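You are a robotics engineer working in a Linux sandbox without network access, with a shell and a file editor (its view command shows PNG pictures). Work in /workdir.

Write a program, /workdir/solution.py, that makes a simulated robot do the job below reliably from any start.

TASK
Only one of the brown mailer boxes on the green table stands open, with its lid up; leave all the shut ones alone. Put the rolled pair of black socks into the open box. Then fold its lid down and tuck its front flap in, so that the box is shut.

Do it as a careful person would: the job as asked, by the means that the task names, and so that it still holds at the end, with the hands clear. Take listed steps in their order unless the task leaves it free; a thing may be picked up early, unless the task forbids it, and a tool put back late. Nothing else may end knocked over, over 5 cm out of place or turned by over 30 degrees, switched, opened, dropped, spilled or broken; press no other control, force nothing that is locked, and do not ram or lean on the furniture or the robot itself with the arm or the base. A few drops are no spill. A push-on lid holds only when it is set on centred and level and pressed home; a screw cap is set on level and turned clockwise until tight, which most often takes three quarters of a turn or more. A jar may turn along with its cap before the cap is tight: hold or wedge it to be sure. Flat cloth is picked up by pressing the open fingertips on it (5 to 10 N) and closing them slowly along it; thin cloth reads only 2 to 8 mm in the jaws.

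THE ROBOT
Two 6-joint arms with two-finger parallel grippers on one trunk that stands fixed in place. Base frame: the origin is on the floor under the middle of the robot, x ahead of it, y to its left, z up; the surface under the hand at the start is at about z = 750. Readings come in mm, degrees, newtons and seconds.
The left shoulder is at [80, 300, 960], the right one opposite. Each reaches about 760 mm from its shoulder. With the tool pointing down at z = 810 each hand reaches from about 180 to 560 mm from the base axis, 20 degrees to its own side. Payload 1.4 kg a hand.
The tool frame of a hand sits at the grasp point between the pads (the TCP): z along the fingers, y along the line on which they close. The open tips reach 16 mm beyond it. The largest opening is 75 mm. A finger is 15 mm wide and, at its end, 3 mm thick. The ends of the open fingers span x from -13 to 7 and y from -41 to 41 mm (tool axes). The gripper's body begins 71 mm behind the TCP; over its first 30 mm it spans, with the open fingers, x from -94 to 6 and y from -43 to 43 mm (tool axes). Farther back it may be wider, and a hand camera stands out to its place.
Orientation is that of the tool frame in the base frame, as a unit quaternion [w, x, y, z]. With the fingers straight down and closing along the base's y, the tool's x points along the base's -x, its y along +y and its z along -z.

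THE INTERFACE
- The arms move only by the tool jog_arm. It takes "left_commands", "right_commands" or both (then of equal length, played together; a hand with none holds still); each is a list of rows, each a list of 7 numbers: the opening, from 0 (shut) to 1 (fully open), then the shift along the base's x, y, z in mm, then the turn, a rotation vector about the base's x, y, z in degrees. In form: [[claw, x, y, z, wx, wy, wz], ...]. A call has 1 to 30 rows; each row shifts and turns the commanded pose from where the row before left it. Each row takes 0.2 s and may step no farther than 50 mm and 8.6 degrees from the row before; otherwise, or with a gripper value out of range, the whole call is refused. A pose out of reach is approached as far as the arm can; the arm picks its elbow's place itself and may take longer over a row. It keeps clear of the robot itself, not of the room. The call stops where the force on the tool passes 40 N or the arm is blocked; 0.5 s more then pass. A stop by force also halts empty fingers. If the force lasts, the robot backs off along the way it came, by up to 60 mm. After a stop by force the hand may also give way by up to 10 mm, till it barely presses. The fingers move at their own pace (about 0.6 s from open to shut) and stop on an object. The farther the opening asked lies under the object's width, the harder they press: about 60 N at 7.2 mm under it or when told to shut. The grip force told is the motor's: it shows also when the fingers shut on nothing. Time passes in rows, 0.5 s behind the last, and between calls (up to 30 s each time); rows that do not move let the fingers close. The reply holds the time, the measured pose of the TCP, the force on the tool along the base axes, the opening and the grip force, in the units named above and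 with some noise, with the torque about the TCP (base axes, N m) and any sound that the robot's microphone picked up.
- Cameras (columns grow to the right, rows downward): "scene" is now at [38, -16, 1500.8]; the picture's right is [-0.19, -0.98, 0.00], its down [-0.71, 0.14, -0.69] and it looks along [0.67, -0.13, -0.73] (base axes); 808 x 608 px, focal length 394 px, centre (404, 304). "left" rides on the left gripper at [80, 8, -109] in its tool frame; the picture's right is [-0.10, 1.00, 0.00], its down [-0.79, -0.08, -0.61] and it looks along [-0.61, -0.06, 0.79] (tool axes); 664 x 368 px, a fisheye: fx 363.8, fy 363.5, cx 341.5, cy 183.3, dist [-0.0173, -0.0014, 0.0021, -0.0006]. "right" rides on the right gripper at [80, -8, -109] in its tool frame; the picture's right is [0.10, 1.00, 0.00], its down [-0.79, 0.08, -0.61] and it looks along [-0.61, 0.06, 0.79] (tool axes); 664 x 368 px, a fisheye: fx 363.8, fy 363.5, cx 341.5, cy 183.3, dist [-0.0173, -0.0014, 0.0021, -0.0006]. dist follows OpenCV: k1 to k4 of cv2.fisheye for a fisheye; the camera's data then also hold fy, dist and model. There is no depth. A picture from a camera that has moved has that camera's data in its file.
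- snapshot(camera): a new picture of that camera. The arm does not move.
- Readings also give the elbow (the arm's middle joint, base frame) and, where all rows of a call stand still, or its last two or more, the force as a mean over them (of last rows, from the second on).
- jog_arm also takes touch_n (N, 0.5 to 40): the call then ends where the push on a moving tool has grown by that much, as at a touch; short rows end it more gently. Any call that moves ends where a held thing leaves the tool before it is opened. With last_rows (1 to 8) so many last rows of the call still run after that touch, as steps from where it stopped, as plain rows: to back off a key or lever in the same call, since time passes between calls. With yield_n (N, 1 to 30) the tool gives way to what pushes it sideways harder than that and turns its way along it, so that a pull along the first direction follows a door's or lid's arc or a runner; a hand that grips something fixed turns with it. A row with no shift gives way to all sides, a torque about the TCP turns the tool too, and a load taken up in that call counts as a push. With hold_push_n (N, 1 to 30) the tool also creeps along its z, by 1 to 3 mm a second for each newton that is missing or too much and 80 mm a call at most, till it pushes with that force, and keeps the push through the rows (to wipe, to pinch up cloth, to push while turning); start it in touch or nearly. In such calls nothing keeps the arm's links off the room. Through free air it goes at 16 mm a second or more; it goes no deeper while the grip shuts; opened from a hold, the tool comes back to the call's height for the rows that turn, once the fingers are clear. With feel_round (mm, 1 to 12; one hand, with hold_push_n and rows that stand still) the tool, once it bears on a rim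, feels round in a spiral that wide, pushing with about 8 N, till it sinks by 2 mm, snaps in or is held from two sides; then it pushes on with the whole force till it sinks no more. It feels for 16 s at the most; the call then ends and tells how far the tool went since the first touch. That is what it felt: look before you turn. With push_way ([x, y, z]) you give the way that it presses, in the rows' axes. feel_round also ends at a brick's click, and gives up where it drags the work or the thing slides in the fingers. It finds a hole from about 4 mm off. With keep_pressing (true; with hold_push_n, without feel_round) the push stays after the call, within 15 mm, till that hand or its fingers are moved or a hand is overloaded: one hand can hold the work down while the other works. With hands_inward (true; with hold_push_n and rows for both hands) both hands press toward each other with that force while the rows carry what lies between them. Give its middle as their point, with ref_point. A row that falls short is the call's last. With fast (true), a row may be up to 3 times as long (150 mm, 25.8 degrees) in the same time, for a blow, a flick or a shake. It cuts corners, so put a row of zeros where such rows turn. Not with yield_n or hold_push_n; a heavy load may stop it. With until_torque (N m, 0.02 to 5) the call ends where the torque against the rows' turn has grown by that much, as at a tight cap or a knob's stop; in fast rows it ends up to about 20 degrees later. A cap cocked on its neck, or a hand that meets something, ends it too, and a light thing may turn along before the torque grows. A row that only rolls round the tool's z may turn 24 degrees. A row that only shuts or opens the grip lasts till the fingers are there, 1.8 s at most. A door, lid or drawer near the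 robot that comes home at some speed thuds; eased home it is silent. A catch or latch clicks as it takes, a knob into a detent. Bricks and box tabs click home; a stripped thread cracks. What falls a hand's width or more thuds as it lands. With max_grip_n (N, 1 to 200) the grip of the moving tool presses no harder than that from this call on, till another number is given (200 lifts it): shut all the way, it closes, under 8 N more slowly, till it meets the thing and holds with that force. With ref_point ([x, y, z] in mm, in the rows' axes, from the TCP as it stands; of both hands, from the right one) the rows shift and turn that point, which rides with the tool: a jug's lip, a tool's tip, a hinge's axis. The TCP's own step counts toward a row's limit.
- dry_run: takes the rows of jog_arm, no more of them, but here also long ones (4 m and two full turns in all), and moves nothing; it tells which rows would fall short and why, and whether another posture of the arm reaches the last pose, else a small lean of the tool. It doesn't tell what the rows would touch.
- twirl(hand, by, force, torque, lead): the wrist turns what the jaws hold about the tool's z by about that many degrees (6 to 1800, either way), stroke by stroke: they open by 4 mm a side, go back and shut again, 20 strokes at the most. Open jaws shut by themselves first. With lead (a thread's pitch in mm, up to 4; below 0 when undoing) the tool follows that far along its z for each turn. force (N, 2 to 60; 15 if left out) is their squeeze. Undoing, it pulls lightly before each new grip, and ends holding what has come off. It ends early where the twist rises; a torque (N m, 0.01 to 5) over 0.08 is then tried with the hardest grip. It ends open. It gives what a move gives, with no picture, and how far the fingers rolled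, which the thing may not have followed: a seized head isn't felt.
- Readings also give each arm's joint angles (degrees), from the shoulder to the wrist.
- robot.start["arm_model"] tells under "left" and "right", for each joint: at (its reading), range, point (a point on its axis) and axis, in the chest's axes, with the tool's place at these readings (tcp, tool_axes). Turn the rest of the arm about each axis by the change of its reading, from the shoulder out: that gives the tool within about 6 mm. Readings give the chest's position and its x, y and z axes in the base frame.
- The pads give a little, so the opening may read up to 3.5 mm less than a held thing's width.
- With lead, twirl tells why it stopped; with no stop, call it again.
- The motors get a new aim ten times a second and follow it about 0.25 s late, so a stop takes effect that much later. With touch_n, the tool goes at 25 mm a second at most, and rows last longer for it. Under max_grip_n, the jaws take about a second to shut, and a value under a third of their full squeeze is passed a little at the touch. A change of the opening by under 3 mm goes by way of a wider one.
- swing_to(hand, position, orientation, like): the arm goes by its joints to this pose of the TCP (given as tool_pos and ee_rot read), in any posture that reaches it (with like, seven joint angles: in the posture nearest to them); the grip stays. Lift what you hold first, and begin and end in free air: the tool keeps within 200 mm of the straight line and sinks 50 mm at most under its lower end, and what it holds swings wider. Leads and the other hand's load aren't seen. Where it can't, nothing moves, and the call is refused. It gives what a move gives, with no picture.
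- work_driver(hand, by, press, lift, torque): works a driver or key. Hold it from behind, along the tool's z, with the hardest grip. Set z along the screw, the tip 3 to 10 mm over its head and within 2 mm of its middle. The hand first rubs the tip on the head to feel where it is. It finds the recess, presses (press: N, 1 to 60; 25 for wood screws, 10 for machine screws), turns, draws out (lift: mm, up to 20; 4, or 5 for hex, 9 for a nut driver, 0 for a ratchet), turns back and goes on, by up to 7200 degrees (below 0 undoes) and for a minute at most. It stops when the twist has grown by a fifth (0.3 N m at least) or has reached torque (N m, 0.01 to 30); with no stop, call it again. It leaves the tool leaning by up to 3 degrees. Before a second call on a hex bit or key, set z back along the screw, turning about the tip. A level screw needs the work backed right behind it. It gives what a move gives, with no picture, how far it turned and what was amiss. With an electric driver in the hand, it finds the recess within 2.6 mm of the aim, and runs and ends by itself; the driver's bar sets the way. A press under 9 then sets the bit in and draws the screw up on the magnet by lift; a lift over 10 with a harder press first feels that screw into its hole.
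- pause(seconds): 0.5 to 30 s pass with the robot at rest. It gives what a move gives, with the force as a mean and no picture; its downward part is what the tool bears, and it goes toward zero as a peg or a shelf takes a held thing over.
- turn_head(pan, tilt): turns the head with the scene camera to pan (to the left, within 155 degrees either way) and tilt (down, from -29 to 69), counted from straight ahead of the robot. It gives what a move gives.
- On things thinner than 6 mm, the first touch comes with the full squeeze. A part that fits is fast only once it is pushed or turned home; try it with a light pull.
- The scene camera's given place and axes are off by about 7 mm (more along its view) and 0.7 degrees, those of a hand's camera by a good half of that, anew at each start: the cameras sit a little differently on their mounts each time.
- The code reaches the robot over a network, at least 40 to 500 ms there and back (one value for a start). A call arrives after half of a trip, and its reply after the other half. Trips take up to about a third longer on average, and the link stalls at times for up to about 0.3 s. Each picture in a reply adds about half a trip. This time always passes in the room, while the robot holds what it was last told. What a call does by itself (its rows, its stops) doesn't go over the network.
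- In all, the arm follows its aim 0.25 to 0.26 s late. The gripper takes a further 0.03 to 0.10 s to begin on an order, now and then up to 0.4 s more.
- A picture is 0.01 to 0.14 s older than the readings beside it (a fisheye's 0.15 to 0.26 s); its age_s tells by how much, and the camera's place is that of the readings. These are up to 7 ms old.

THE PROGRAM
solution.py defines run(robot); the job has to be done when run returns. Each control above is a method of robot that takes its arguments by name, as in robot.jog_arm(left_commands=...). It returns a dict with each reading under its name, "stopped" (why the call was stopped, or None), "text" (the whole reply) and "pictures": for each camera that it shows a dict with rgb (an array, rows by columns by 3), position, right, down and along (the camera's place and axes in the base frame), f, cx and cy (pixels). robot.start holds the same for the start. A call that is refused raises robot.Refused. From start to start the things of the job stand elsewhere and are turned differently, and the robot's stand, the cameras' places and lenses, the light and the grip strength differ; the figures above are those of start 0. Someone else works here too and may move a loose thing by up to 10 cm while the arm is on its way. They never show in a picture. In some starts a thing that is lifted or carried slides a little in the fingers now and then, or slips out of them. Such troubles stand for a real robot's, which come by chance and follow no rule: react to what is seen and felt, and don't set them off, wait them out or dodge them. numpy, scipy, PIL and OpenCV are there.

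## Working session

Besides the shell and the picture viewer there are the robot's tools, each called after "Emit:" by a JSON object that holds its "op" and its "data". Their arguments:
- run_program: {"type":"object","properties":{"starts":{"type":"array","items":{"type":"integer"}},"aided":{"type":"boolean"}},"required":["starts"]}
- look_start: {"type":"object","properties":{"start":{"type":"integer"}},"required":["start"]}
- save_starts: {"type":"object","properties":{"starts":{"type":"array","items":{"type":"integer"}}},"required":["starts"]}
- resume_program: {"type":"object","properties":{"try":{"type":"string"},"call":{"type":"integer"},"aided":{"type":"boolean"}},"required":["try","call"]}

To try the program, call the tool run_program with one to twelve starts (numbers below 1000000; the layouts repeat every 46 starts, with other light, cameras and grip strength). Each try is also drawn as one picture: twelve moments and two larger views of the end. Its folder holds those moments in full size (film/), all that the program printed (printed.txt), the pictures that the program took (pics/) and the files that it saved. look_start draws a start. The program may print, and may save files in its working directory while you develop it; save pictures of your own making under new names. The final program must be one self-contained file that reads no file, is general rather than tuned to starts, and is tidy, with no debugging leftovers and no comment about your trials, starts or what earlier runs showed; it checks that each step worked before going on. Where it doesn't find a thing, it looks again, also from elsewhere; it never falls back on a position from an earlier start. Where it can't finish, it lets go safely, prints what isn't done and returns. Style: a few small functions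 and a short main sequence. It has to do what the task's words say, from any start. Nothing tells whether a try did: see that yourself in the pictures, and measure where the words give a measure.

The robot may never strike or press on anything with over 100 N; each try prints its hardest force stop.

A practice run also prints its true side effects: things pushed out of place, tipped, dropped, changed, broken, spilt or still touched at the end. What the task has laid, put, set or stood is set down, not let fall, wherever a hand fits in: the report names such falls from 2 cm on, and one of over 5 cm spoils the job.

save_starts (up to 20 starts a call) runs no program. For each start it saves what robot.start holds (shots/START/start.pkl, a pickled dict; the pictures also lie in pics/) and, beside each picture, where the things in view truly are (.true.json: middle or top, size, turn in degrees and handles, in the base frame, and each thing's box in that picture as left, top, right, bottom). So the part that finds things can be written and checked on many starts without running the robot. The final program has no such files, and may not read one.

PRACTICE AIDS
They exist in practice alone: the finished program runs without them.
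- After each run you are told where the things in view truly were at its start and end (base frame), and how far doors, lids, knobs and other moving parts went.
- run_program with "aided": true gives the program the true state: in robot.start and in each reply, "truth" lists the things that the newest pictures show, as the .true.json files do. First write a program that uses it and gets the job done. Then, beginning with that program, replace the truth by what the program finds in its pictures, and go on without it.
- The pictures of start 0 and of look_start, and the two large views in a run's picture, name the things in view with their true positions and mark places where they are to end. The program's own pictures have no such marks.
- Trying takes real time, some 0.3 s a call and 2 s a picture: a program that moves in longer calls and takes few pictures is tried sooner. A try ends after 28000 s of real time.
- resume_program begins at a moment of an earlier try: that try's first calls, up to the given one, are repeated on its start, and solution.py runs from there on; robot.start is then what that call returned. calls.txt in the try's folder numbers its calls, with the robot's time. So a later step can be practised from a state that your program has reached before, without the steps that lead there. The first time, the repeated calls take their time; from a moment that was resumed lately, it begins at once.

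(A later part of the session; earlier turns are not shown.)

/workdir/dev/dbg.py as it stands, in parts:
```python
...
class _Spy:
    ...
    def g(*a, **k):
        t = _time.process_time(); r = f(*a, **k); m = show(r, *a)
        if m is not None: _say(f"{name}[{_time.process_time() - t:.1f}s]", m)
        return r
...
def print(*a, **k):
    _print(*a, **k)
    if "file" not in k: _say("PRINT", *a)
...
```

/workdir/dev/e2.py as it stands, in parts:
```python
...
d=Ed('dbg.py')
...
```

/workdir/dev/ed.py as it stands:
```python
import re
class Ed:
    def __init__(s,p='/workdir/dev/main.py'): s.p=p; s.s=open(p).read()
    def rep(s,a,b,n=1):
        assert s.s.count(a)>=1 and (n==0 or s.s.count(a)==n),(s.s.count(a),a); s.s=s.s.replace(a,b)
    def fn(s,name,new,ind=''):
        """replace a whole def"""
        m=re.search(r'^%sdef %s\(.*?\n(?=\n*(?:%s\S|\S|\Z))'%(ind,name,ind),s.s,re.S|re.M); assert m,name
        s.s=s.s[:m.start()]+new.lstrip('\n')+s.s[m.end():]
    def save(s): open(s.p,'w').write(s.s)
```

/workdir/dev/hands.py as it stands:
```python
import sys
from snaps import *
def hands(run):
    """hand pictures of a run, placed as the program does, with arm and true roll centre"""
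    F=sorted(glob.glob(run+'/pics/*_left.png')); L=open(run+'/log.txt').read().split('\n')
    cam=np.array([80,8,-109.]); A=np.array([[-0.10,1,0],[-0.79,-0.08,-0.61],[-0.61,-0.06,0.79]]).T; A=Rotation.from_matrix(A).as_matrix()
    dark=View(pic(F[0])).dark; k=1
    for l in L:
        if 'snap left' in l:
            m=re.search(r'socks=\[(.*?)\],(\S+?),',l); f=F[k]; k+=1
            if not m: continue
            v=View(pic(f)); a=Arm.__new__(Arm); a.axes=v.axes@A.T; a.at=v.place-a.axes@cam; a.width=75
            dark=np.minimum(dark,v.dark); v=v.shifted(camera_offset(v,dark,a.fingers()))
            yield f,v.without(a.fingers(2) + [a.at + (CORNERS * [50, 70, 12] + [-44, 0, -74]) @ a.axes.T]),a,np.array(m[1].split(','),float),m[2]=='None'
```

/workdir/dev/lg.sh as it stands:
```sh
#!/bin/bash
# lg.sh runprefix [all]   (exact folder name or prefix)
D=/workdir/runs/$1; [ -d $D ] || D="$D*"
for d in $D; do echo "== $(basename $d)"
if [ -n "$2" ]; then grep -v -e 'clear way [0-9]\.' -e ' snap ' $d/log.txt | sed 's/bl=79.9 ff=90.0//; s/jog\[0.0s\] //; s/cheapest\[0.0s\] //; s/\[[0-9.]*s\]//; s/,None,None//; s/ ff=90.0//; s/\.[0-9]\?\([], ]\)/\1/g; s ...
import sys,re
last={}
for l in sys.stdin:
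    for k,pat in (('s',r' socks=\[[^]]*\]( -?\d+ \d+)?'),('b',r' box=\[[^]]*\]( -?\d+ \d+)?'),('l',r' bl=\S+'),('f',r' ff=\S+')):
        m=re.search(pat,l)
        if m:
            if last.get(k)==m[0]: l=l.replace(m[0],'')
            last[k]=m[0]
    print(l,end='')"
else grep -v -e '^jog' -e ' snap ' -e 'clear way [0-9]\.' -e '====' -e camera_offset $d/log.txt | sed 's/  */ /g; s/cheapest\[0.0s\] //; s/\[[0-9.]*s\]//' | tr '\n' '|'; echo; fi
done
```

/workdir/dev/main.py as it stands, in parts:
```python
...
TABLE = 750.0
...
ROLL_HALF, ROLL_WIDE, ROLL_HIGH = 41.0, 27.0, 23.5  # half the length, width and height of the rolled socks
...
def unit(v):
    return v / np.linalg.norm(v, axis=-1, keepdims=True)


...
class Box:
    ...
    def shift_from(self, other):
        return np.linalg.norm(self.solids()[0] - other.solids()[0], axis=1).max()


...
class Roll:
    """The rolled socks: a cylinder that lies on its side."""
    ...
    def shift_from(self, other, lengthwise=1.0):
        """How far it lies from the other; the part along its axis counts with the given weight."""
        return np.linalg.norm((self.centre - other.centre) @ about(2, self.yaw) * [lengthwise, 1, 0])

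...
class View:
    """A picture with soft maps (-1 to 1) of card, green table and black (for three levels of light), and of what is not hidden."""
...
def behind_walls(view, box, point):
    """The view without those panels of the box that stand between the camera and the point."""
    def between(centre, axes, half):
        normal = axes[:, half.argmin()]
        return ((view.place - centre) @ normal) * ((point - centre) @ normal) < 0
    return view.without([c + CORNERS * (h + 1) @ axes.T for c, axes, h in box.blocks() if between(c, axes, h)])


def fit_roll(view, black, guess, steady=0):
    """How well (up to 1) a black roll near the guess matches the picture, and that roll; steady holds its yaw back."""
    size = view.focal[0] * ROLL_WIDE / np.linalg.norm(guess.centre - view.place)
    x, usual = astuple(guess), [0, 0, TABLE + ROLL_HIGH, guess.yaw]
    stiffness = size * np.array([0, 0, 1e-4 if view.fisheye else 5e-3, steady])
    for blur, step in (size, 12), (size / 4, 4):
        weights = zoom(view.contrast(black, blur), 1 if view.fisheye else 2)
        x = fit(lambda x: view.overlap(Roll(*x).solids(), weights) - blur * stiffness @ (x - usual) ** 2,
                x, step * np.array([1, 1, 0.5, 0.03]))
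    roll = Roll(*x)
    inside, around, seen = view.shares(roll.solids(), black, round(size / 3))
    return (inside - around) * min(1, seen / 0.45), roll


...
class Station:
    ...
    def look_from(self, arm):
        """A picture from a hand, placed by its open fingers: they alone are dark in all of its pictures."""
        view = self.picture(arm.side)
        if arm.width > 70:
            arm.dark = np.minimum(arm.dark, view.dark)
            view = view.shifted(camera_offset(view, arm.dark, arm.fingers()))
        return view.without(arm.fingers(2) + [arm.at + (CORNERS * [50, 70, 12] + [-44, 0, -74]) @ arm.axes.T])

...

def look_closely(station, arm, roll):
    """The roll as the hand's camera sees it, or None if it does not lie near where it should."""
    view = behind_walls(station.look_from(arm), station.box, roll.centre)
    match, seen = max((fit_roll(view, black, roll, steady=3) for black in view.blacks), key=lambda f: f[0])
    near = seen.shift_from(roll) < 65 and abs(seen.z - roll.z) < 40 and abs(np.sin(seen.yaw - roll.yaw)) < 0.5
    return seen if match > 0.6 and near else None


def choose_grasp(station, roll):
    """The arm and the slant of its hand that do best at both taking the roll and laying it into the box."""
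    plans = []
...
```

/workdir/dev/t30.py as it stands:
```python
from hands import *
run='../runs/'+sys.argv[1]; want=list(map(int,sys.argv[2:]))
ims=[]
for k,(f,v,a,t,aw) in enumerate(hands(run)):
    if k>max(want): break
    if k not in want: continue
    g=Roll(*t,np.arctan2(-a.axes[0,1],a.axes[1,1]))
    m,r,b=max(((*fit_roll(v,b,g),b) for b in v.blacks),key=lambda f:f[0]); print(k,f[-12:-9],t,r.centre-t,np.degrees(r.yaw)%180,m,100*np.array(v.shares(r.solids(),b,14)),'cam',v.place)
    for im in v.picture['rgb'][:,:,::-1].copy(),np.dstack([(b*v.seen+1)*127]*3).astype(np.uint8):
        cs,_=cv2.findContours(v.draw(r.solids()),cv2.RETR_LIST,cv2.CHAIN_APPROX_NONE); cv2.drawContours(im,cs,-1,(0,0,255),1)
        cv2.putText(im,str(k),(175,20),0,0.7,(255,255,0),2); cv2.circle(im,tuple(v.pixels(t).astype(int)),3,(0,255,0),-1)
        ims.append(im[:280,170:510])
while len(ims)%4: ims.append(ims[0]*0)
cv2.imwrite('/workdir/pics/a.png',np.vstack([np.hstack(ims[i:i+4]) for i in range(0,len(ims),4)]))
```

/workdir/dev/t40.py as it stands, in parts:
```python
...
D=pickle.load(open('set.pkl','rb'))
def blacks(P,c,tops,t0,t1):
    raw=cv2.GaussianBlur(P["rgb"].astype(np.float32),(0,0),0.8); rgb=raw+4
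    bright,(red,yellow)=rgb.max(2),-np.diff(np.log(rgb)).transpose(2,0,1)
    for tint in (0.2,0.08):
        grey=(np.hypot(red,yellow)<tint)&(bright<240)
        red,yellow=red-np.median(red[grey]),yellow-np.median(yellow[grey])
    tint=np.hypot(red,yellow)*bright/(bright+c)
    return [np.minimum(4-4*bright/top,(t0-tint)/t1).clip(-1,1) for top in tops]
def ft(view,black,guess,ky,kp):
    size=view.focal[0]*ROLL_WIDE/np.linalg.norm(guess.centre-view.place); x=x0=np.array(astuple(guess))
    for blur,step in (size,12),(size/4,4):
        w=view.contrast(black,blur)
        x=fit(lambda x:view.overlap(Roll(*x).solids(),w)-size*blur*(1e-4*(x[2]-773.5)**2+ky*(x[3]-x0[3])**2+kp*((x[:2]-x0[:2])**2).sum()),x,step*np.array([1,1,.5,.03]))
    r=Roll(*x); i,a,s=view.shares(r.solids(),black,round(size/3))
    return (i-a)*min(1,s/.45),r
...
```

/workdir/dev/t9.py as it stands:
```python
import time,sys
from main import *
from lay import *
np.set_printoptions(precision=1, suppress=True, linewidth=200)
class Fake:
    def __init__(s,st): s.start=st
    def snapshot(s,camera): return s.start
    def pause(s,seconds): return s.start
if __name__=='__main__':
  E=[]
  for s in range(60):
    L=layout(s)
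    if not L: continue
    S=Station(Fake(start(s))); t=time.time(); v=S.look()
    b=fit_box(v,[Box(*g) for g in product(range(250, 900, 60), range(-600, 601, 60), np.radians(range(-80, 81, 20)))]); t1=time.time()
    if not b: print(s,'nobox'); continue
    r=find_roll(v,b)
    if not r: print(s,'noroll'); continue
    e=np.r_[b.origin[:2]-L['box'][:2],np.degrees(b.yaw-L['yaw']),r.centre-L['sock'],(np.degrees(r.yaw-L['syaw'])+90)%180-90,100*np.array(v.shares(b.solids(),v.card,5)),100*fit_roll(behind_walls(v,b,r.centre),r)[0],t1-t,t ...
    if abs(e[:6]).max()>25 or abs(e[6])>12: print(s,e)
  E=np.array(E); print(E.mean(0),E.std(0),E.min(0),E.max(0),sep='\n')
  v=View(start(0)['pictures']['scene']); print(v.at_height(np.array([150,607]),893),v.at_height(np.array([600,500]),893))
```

```bash
cd /workdir/dev; python3 sm.py 024 2>&1 | cut -c1-520; ./lg.sh 024_start64 all | sed -n '/close_in/,/pick_up/p' | grep -v -e camera_off -e ' n=4 .*w=0' | awk '/fit_roll/{c++; if(c%3) next} {print}' | cut -c1-150 | head -60
```

```text
024_start18 B592,-73,-135,80,87 R779,306 l-48 r.81:763,307,12 r.84:776,310,6 r.59:781,331,7 r.91:787,335,1 r.75:776,340,9 r.77:782,340,6 r.80:787,348,7 w25 R611,-38 #52:thud(e2) B586,-66,-135,-1,82 #65:thud(e8) B592,-70,-136,-1,0 OK
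024_start22 B550,-160,-138,79,90 R727,154 l0 r.93:710,159,11 r.84:712,154,2 r.88:707,163,15 r.91:708,156,8 r.94:744,137,3 r.94:745,134,3 r.95:745,134,3 w29 B535,-157,-138,80,92 R467,-135 #52:thud(e1) B536,-152,-139,-2,83 #65:thud(e13) B536,-154,-139,-2,-1 OK
024_start23 B581,-48,-45,80,88 R366,158 r-18 r.95:376,158,0 r.92:376,160,-2 r.96:372,163,0 r.96:372,163,0 r.86:377,162,-2 r.89:377,162,-2 w32 B591,-50,-45,80,88 w1 R549,-96 #48:thud(e6) B587,-53,-45,0,78 #62:thud(e13) B598,-52,-46,0,-1 OK
024_start26 B518,-109,-134,79,92 R742,250 l-36 r.87:778,256,1 r.72:781,257,-2 R742,251 A35,5 r.60:763,251,6 r.83:770,253,3 A-7,-3 r.88:776,258,1 r.84:780,258,-1 r.87:794,259,-3 w29 w26 B542,-103,-134,79,87 R574,-109 #55:thud(e3) B536,-99,-134,-1,84 #67:thud(e10) B536,-101,-134,0,-3 OK
024_start34 B545,-36,-135,81,99 R730,247 l-42 r.89:732,248,11 r.63:734,244,7 r.86:733,243,9 r.89:733,242,9 r.77:776,252,11 r.82:778,252,9 r.87:775,261,8 w25 w22 R563,-84 #51:thud(e7) B543,-30,-137,-1,82 #63:thud(e14) B543,-30,-136,-1,0 OK
024_start37 B538,-19,-135,81,84 R733,309 l-36 r.81:681,248,-13 r.04:727,346,-7 R683,253 r.98:671,233,-3 r.95:672,234,-5 R683,253 A-12,-20 l0 r.97:672,234,-4 r.80:676,235,-12 r.97:672,235,-2 r.96:672,235,-3 r.98:669,231,-5 r.91:670,232,-8 w30 w26 B531,-35,-135,81,84 R482,-13 #64:thud(e5) B530,-33,-135,0,84 #77:thud(e15) B531,-34,-135,0,-2 OK
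024_start39 B513,44,-130,80,88 R761,381 l-36 r.94:747,356,4 r.76:752,358,-1 R761,381 A-16,-26 r.93:743,352,6 r.93:745,353,5 A-3,-4 r.97:748,360,2 r.91:757,366,3 r.92:757,366,2 w29 B499,21,-130,80,86 R534,-30 #55:thud(e7) B495,24,-130,-1,82 #66:thud(e9) B496,24,-130,0,-4 OK
024_start64 B594,-82,-135,80,86 R784,298 l-48 r.82:777,302,4 r.75:779,302,3 r.75:786,328,7 r.91:792,338,-6 r.81:778,340,6 r.81:781,338,4 r.89:797,329,5 w23 w19 r.80:770,333,-3 r.84:793,332,-15 <<stow_socks: the socks do not lie where they were seen>> R768,334 r.69:745,342,11 r.85:795,321,-14 R767,333 A28,-12 l-48 r.73:765,329,-4 r.78:782,326,-12 r.62:750,338,5 r.78:749,337,5 r.80:769,332,-3 r.82:778,328,-9 r.79:753,337,5 r.80:754,340,3 r.83:755,340,1 w30 w27 B601,-85,-135,79,87 R626,-52 #96:thud(e7) B598,-81,-136,-
close_in ========
reach the socks 4.4
#16 l t=36 n=5 at=[740 308 823] err=[1 0 7] 0 q=[-2 64 63 -6 -1 47] F=[-14 1 2] w=74 socks=[787 327 777]
#17 l t=37 n=1 at=[739 305 816] err=[1 1 7] 0 q=[-3 64 63 -6 -2 47] F=[-3 0 2] w=74 o=[232 -418 984] socks=[788 330 777]
fit_roll 0.91 [792 337 766] 151
reach the socks 5.9
#20 l t=41 n=5 at=[751 339 809] err=[0 -2 10] 0 q=[1 67 65 -16 4 58] F=[-9 0 3] w=74
#21 l t=43 n=1 at=[751 342 804] err=[-1 -2 6] 0 q=[1 67 65 -16 4 58] F=[-9 -1 3] w=74 o=[232 -418 984]
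fit_roll 0.81 [780 337 777] 154
reach the socks 4.1
#24 l t=47 n=3 at=[782 345 807] err=[3 0 17] 2 q=[0 81 35 2 -6 47] F=[-15 0 2] w=74 socks=[802 325 775]
#25 l t=48 n=1 at=[778 344 792] err=[2 1 3] 1 q=[0 81 37 1 -6 47] F=[12 0 -1] w=74 o=[232 -418 984] socks=[802 325 776]
fit_roll 0.89 [796 329 778] 149
#28 l t=52 n=3 at=[779 343 790] err=[3 0 22] 1 q=[-1 82 36 0 -7 47] F=[-9 0 4] w=74
#29 l t=57 n=8 at=[780 343 783] err=[5 0 15] 1 q=[-1 83 35 0 -7 47] F=[-7 0 1] w=22 socks=[807 335 775]
#30 l t=59 n=4 at=[781 342 783] err=[5 0 15] 1 q=[-1 83 34 0 -7 47] F=[-1 0 2] w=19
#31 l t=61 n=7 at=[730 338 783] err=[3 1 1] 0 q=[-1 67 68 -16 -7 47] F=[10 1 -2] w=19 socks=[759 331 775]
#32 l t=64 n=8 at=[725 341 791] err=[-1 4 -5] 0 q=[-1 65 69 -14 -7 47] F=[3 0 1] w=74 socks=[759 329 777]
#33 l t=65 n=4 at=[725 341 791] err=[-1 4 -5] 0 q=[-1 65 69 -14 -7 47] F=[1 0 0] w=74
reach the socks 1.1
#34 l t=67 n=5 at=[691 338 808] err=[-3 -1 -12] 1 q=[6 60 62 13 16 28] F=[-7 -1 -1] w=74 socks=[759 330 777]
#35 l t=68 n=1 at=[697 344 822] err=[0 -1 -5] 0 q=[7 60 59 15 17 28] F=[-6 -1 -1] w=74 o=[232 -418 984]
fit_roll 0.84 [793 332 758] 151
PRINT stow_socks: the socks do not lie where they were seen
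#38 l t=72 n=2 at=[665 350 839] err=[-2 -2 -8] 1 q=[8 51 71 13 17 29] F=[11 1 -1] w=74
#39 l t=74 n=4 at=[666 352 909] err=[-1 -1 -10] 0 q=[8 42 76 9 18 29] F=[8 0 0] w=74
#40 l t=79 n=22 at=[234 417 979] err=[1 0 0] 0 q=[34 -14 115 68 0 1] F=[3 1 3] w=74
fit_box 588 -79 -135 lid 79 flap 86 [99 33 100]
let_go ========
find_roll [767 334 772] 146 local [-166 418 22]
take the socks to the box 2.7
choose_grasp left -48
reach the socks 2.5
#45 l t=95 n=24 at=[739 345 944] err=[-4 4 1] 0 q=[4 53 57 9 11 46] F=[-14 -1 -1] w=74
#46 l t=97 n=7 at=[682 362 822] err=[-1 -2 -4] 0 q=[6 52 81 -6 13 47] F=[4 0 0] w=74
fit_roll 0.85 [794 321 759] 144
#49 l t=102 n=5 at=[682 363 912] err=[-1 -1 -7] 0 q=[6 41 85 -7 13 47] F=[2 0 -1] w=74
#50 l t=106 n=14 at=[235 416 979] err=[3 -1 1] 1 q=[33 -14 114 68 0 0] F=[4 0 2] w=74
find_roll [767 333 772] 145 local [-166 417 22]
align [27 -11 -13]
take the socks to the box 6.1
choose_grasp left -48
reach the socks 5.8
#53 l t=118 n=23 at=[762 325 938] err=[-4 1 6] 0 q=[-1 55 65 -14 0 60] F=[-15 0 1] w=74
#54 l t=121 n=7 at=[705 343 821] err=[1 -1 12] 1 q=[1 56 87 -30 2 60] F=[1 0 3] w=74
fit_roll 0.78 [782 326 760] 143
align [-12 5 1]
close_in ========
reach the socks 4.0
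#57 l t=125 n=5 at=[740 333 800] err=[-1 0 7] 1 q=[1 65 67 -14 6 54] F=[-7 -1 2] w=74
#58 l t=126 n=1 at=[744 333 800] err=[-1 0 8] 1 q=[1 66 65 -13 6 54] F=[-8 0 2] w=74 o=[232 -418 985]
fit_roll 0.78 [749 336 777] 149
reach the socks 1.6
#61 l t=131 n=4 at=[710 346 790] err=[-5 0 -15] 1 q=[5 64 61 7 14 40] F=[0 0 -2] w=74
#62 l t=132 n=3 at=[715 347 810] err=[-5 0 -14] 1 q=[5 64 57 11 15 40] F=[-8 -1 -1] w=74
fit_roll 0.82 [778 328 764] 142
reach the socks 3.6
#65 l t=137 n=3 at=[745 336 825] err=[0 0 8] 1 q=[2 64 62 -5 9 53] F=[3 0 2] w=74 socks=[762 334 777]
#66 l t=138 n=3 at=[742 336 809] err=[1 0 13] 1 q=[2 65 64 -9 9 53] F=[0 0 2] w=74 socks=[760 331 776]
fit_roll 0.78 [766 327 768] 137
```

```bash
cd /workdir/dev; python3 mkset.py 023 024 2>&1 | tail -3; sed -i 's/fit_roll(v,b,g)/fit_roll(v,b,g,3)/' t30.py; python3 t30.py 024_start64 4 5 6 7 8 9 2>&1 | tail; cat mkset.py
```

```text
220
4 047 [759. 330. 777.] [ 33.8   0.8 -18.4] 150.6317936177329 0.8173277 [ 94.  13. 100.] cam [569.9 407.6 836.9]
5 060 [759. 330. 777.] [ 35.9  -9.4 -18.2] 143.34933884557347 0.8463842 [ 95.1  10.5 100. ] cam [564.6 440.4 838.2]
6 070 [759. 330. 777.] [ 32.2  -7.2 -19.2] 142.82107214641258 0.8097535 [ 93.4  15.  100. ] cam [597.5 418.5 829.5]
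7 075 [759. 330. 777.] [-0.7  2.7 -2.8] 148.88091143669442 0.7795318 [87.7 10.8 95.2] cam [638.4 411.3 810.4]
8 080 [759. 330. 777.] [ 27.6  -7.  -16.4] 142.8514852639109 0.82240677 [ 92.9  12.  100. ] cam [605.4 418.3 824.6]
9 085 [759. 330. 776.] [ 2.7  1.8 -2.3] 146.74290542411714 0.7929019 [86.8  8.6 98.6] cam [637.6 415.9 817.3]
"""cache hand views with truth -> set.pkl : (name, picture, place, seen, truth centre, yaw guess, awake)"""
from hands import *
import pickle,os
D=pickle.load(open('set.pkl','rb')) if os.path.exists('set.pkl') else []
for run in sorted(sum([glob.glob('../runs/'+p+'*') for p in sys.argv[1:]],[])):
    L=layout(int(run.split('start')[1])%46); box=Box(*L['box'][:2],L['yaw'])
    for k,(f,v,a,t,aw) in enumerate(hands(run)):
        px=v.pixels(t)
        if not(200<px[0]<480 and 30<px[1]<300) or t[2]>790 or np.linalg.norm(t-v.place)>300: continue
        v=behind_walls(v,box,t)
        D.append((run[9:11]+'_'+run.split('start')[1]+'/'+str(k),v.picture,v.place,v.seen>0,t,np.arctan2(-a.axes[0,1],a.axes[1,1]),aw))
pickle.dump(D,open('set.pkl','wb')); print(len(D))
```

View /workdir/pics/a.png

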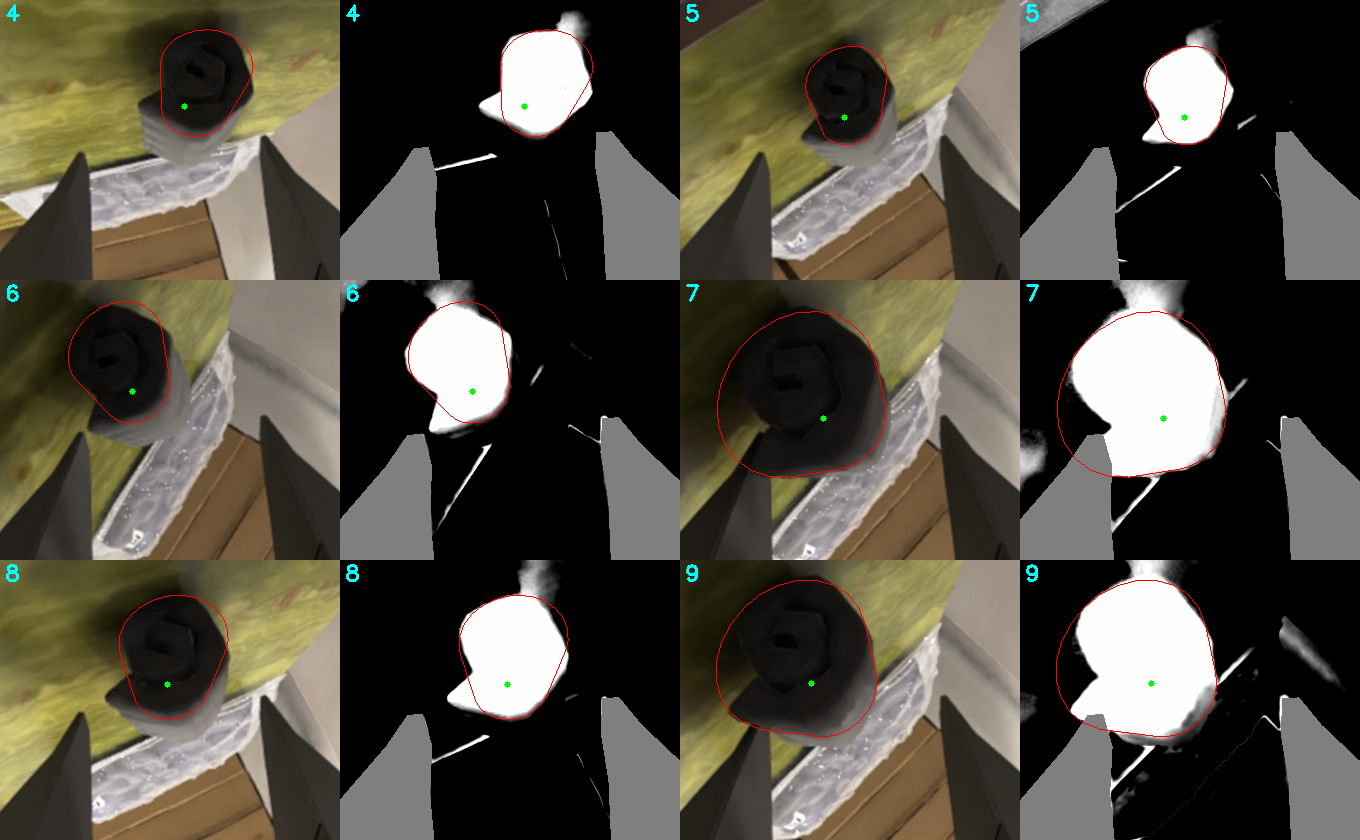

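```bash
cd /workdir/dev; cat > t45.py <<'E'
from t40 import *
T=(300,220,180,150,115,80)
def two(a):
    i,kp=a; n,P,place,seen,t,yaw,aw=D[i]; g=np.random.default_rng(i)
    v=View(P); v.place=place; v.seen=seen.astype(np.float32)
    guess=Roll(*(t[:2]+g.normal(size=2)*14),773.5,yaw); out=[]
    for b in blacks(P,30,T,.16,.09):
        m,r=ft(v,b,guess,3,kp); out.append((m,(r.centre-t)@unit(t-place),r.z-773.5,r.shift_from(guess)))
    return out
if __name__=='__main__':
  for kp in (0,5e-5):
    with Pool(2) as p: np.save(f'fits{kp}.npy',np.array(p.map(two,[(i,kp) for i in range(len(D))])))
E
OMP_NUM_THREADS=1 python3 t45.py 2>&1 | tail; cat > t46.py <<'E'
import numpy as np,pickle
N=np.array([d[0] for d in pickle.load(open('set.pkl','rb'))]); ok=np.array([not (n.startswith('19_42/1') and len(n)>7) for n in N]); N=N[ok]
T=(300,220,180,150,115,80)
for kp in (0,5e-5):
  F=np.load(f'fits{kp}.npy')[ok]
  for ts in [(150,115,80),(220,150,115,80),(220,150,80),(180,115),(180,115,80),(300,180,115,80),(220,115)]:
    G=F[:,[T.index(t) for t in ts]]; o=[]
    for a,b in (0,0),(.005,0),(0,.003),(.005,.003),(.01,.003):
        k=(G[...,0]-a*abs(G[...,2]-2)-b*G[...,3]).argmax(1); e=G[np.arange(len(G)),k,1]
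        o.append('%.1f/%d'%(np.minimum(abs(e),40).mean(),(abs(e)>20).sum()))
    print(kp,ts,*o)
E
python3 t46.py
```

```text
0 (150, 115, 80) 6.8/10 6.1/5 6.5/8 5.9/4 5.8/4
0 (220, 150, 115, 80) 6.8/10 6.1/5 6.5/8 5.9/4 5.8/4
0 (220, 150, 80) 7.1/11 6.8/10 6.9/9 6.6/8 6.4/8
0 (180, 115) 7.8/9 7.3/6 7.3/6 7.3/6 7.2/5
0 (180, 115, 80) 6.8/9 6.1/4 6.6/7 6.0/3 5.9/3
0 (300, 180, 115, 80) 6.8/9 6.1/4 6.6/7 6.0/3 5.9/3
0 (220, 115) 8.1/11 7.4/6 7.4/6 7.4/6 7.3/5
5e-05 (150, 115, 80) 6.6/9 6.1/5 6.4/6 5.8/3 5.8/2
5e-05 (220, 150, 115, 80) 6.6/9 6.1/5 6.4/6 5.8/3 5.8/2
5e-05 (220, 150, 80) 6.9/9 6.7/8 6.7/7 6.5/7 6.4/7
5e-05 (180, 115) 7.8/9 7.3/6 7.3/6 7.3/6 7.2/5
5e-05 (180, 115, 80) 6.5/8 6.0/4 6.4/5 5.8/2 5.7/1
5e-05 (300, 180, 115, 80) 6.5/8 6.0/4 6.4/5 5.9/2 5.7/1
5e-05 (220, 115) 8.0/10 7.3/6 7.3/6 7.3/6 7.2/5
```

```bash
cd /workdir/dev; cat > e17.py <<'E'
from ed import *
e=Ed()
e.rep('(150, 115, 80)','(180, 115, 80)')
e.rep('''def fit_roll(view, black, guess, steady=0):
    """How well (up to 1) a black roll near the guess matches the picture, and that roll; steady holds its yaw back."""''','''def fit_roll(view, black, guess, trust=0):
    """How well (up to 1) a black roll near the guess matches the picture, and that roll; trust draws it to the guess."""''')
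e.rep('[0, 0, TABLE + ROLL_HIGH, guess.yaw]','[guess.x, guess.y, TABLE + ROLL_HIGH, guess.yaw]')
e.rep('[0, 0, 1e-4 if view.fisheye else 5e-3, steady]','[5e-5 * trust, 5e-5 * trust, 1e-4 if view.fisheye else 5e-3, 3 * trust]')
e.fn('look_closely','''def look_closely(station, arm, roll):
    """The roll as the hand's camera sees it, or None if it does not lie near where it should."""
    view, found = behind_walls(station.look_from(arm), station.box, roll.centre), [(-np.inf, None)]
    for black in view.blacks:
        match, seen = fit_roll(view, black, roll, trust=1)
        shift, rise = seen.shift_from(roll), abs(seen.z - TABLE - ROLL_HIGH)
        if match > 0.6 and shift < 65 and rise < 35 and abs(np.sin(seen.yaw - roll.yaw)) < 0.5:
            found.append((match - 0.003 * shift - 0.01 * rise, seen))
    return max(found, key=lambda f: f[0])[1]
''')
e.save()
E
python3 e17.py; (OMP_NUM_THREADS=1 python3 t24.py s 2>&1 | tail -8 | cut -c1-600) & (OMP_NUM_THREADS=1 python3 t24.py 023 024 2>&1 | tail -12 | cut -c1-600); wait; cat main.py dbg.py > ../solution.py
```

```text
177 good: lowest match [(0.5, 0.92, 51, [653, 269]), (0.71, 0.99, 3, [703, 243]), (0.75, 0.92, 26, [746, 247]), (0.76, 1.0, 21, [649, 208])] lowest ground [(0.97, 0.72, 12, [271, 627]), (0.97, 0.72, 12, [271, 627]), (0.98, 0.72, 12, [271, 626]), (0.87, 0.72, 31, [667, 328])]
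bad [(0.75, 0.51, 27, [410, -351]), (0.77, 0.5, 24, [419, -329]), (0.76, 0.49, 23, [326, 462]), (0.75, 0.48, 34, [404, -326])]
MISS 023_12/011 None
MISS 023_12/013 None
297 good: lowest match [(0.74, 1.0, '024_64/053', [774, 331]), (0.74, 1.0, '024_64/055', [774, 331]), (0.75, 0.99, '024_22/059', [479, -138]), (0.75, 0.99, '024_22/065', [479, -137])] lowest ground [(0.89, 0.8, '023_18/068', [863, 363]), (0.94, 0.8, '023_18/068', [863, 363]), (0.94, 0.8, '023_18/068', [863, 363]), (0.89, 0.8, '023_18/070', [863, 363])]
bad [(0.67, 0.52, '023_7/011', [325, -396]), (0.63, 0.41, '023_12/097', [310, -363]), (0.59, 0.41, '023_16/011', [355, -413]), (0.59, 0.41, '023_16/050', [355, -413])]
```

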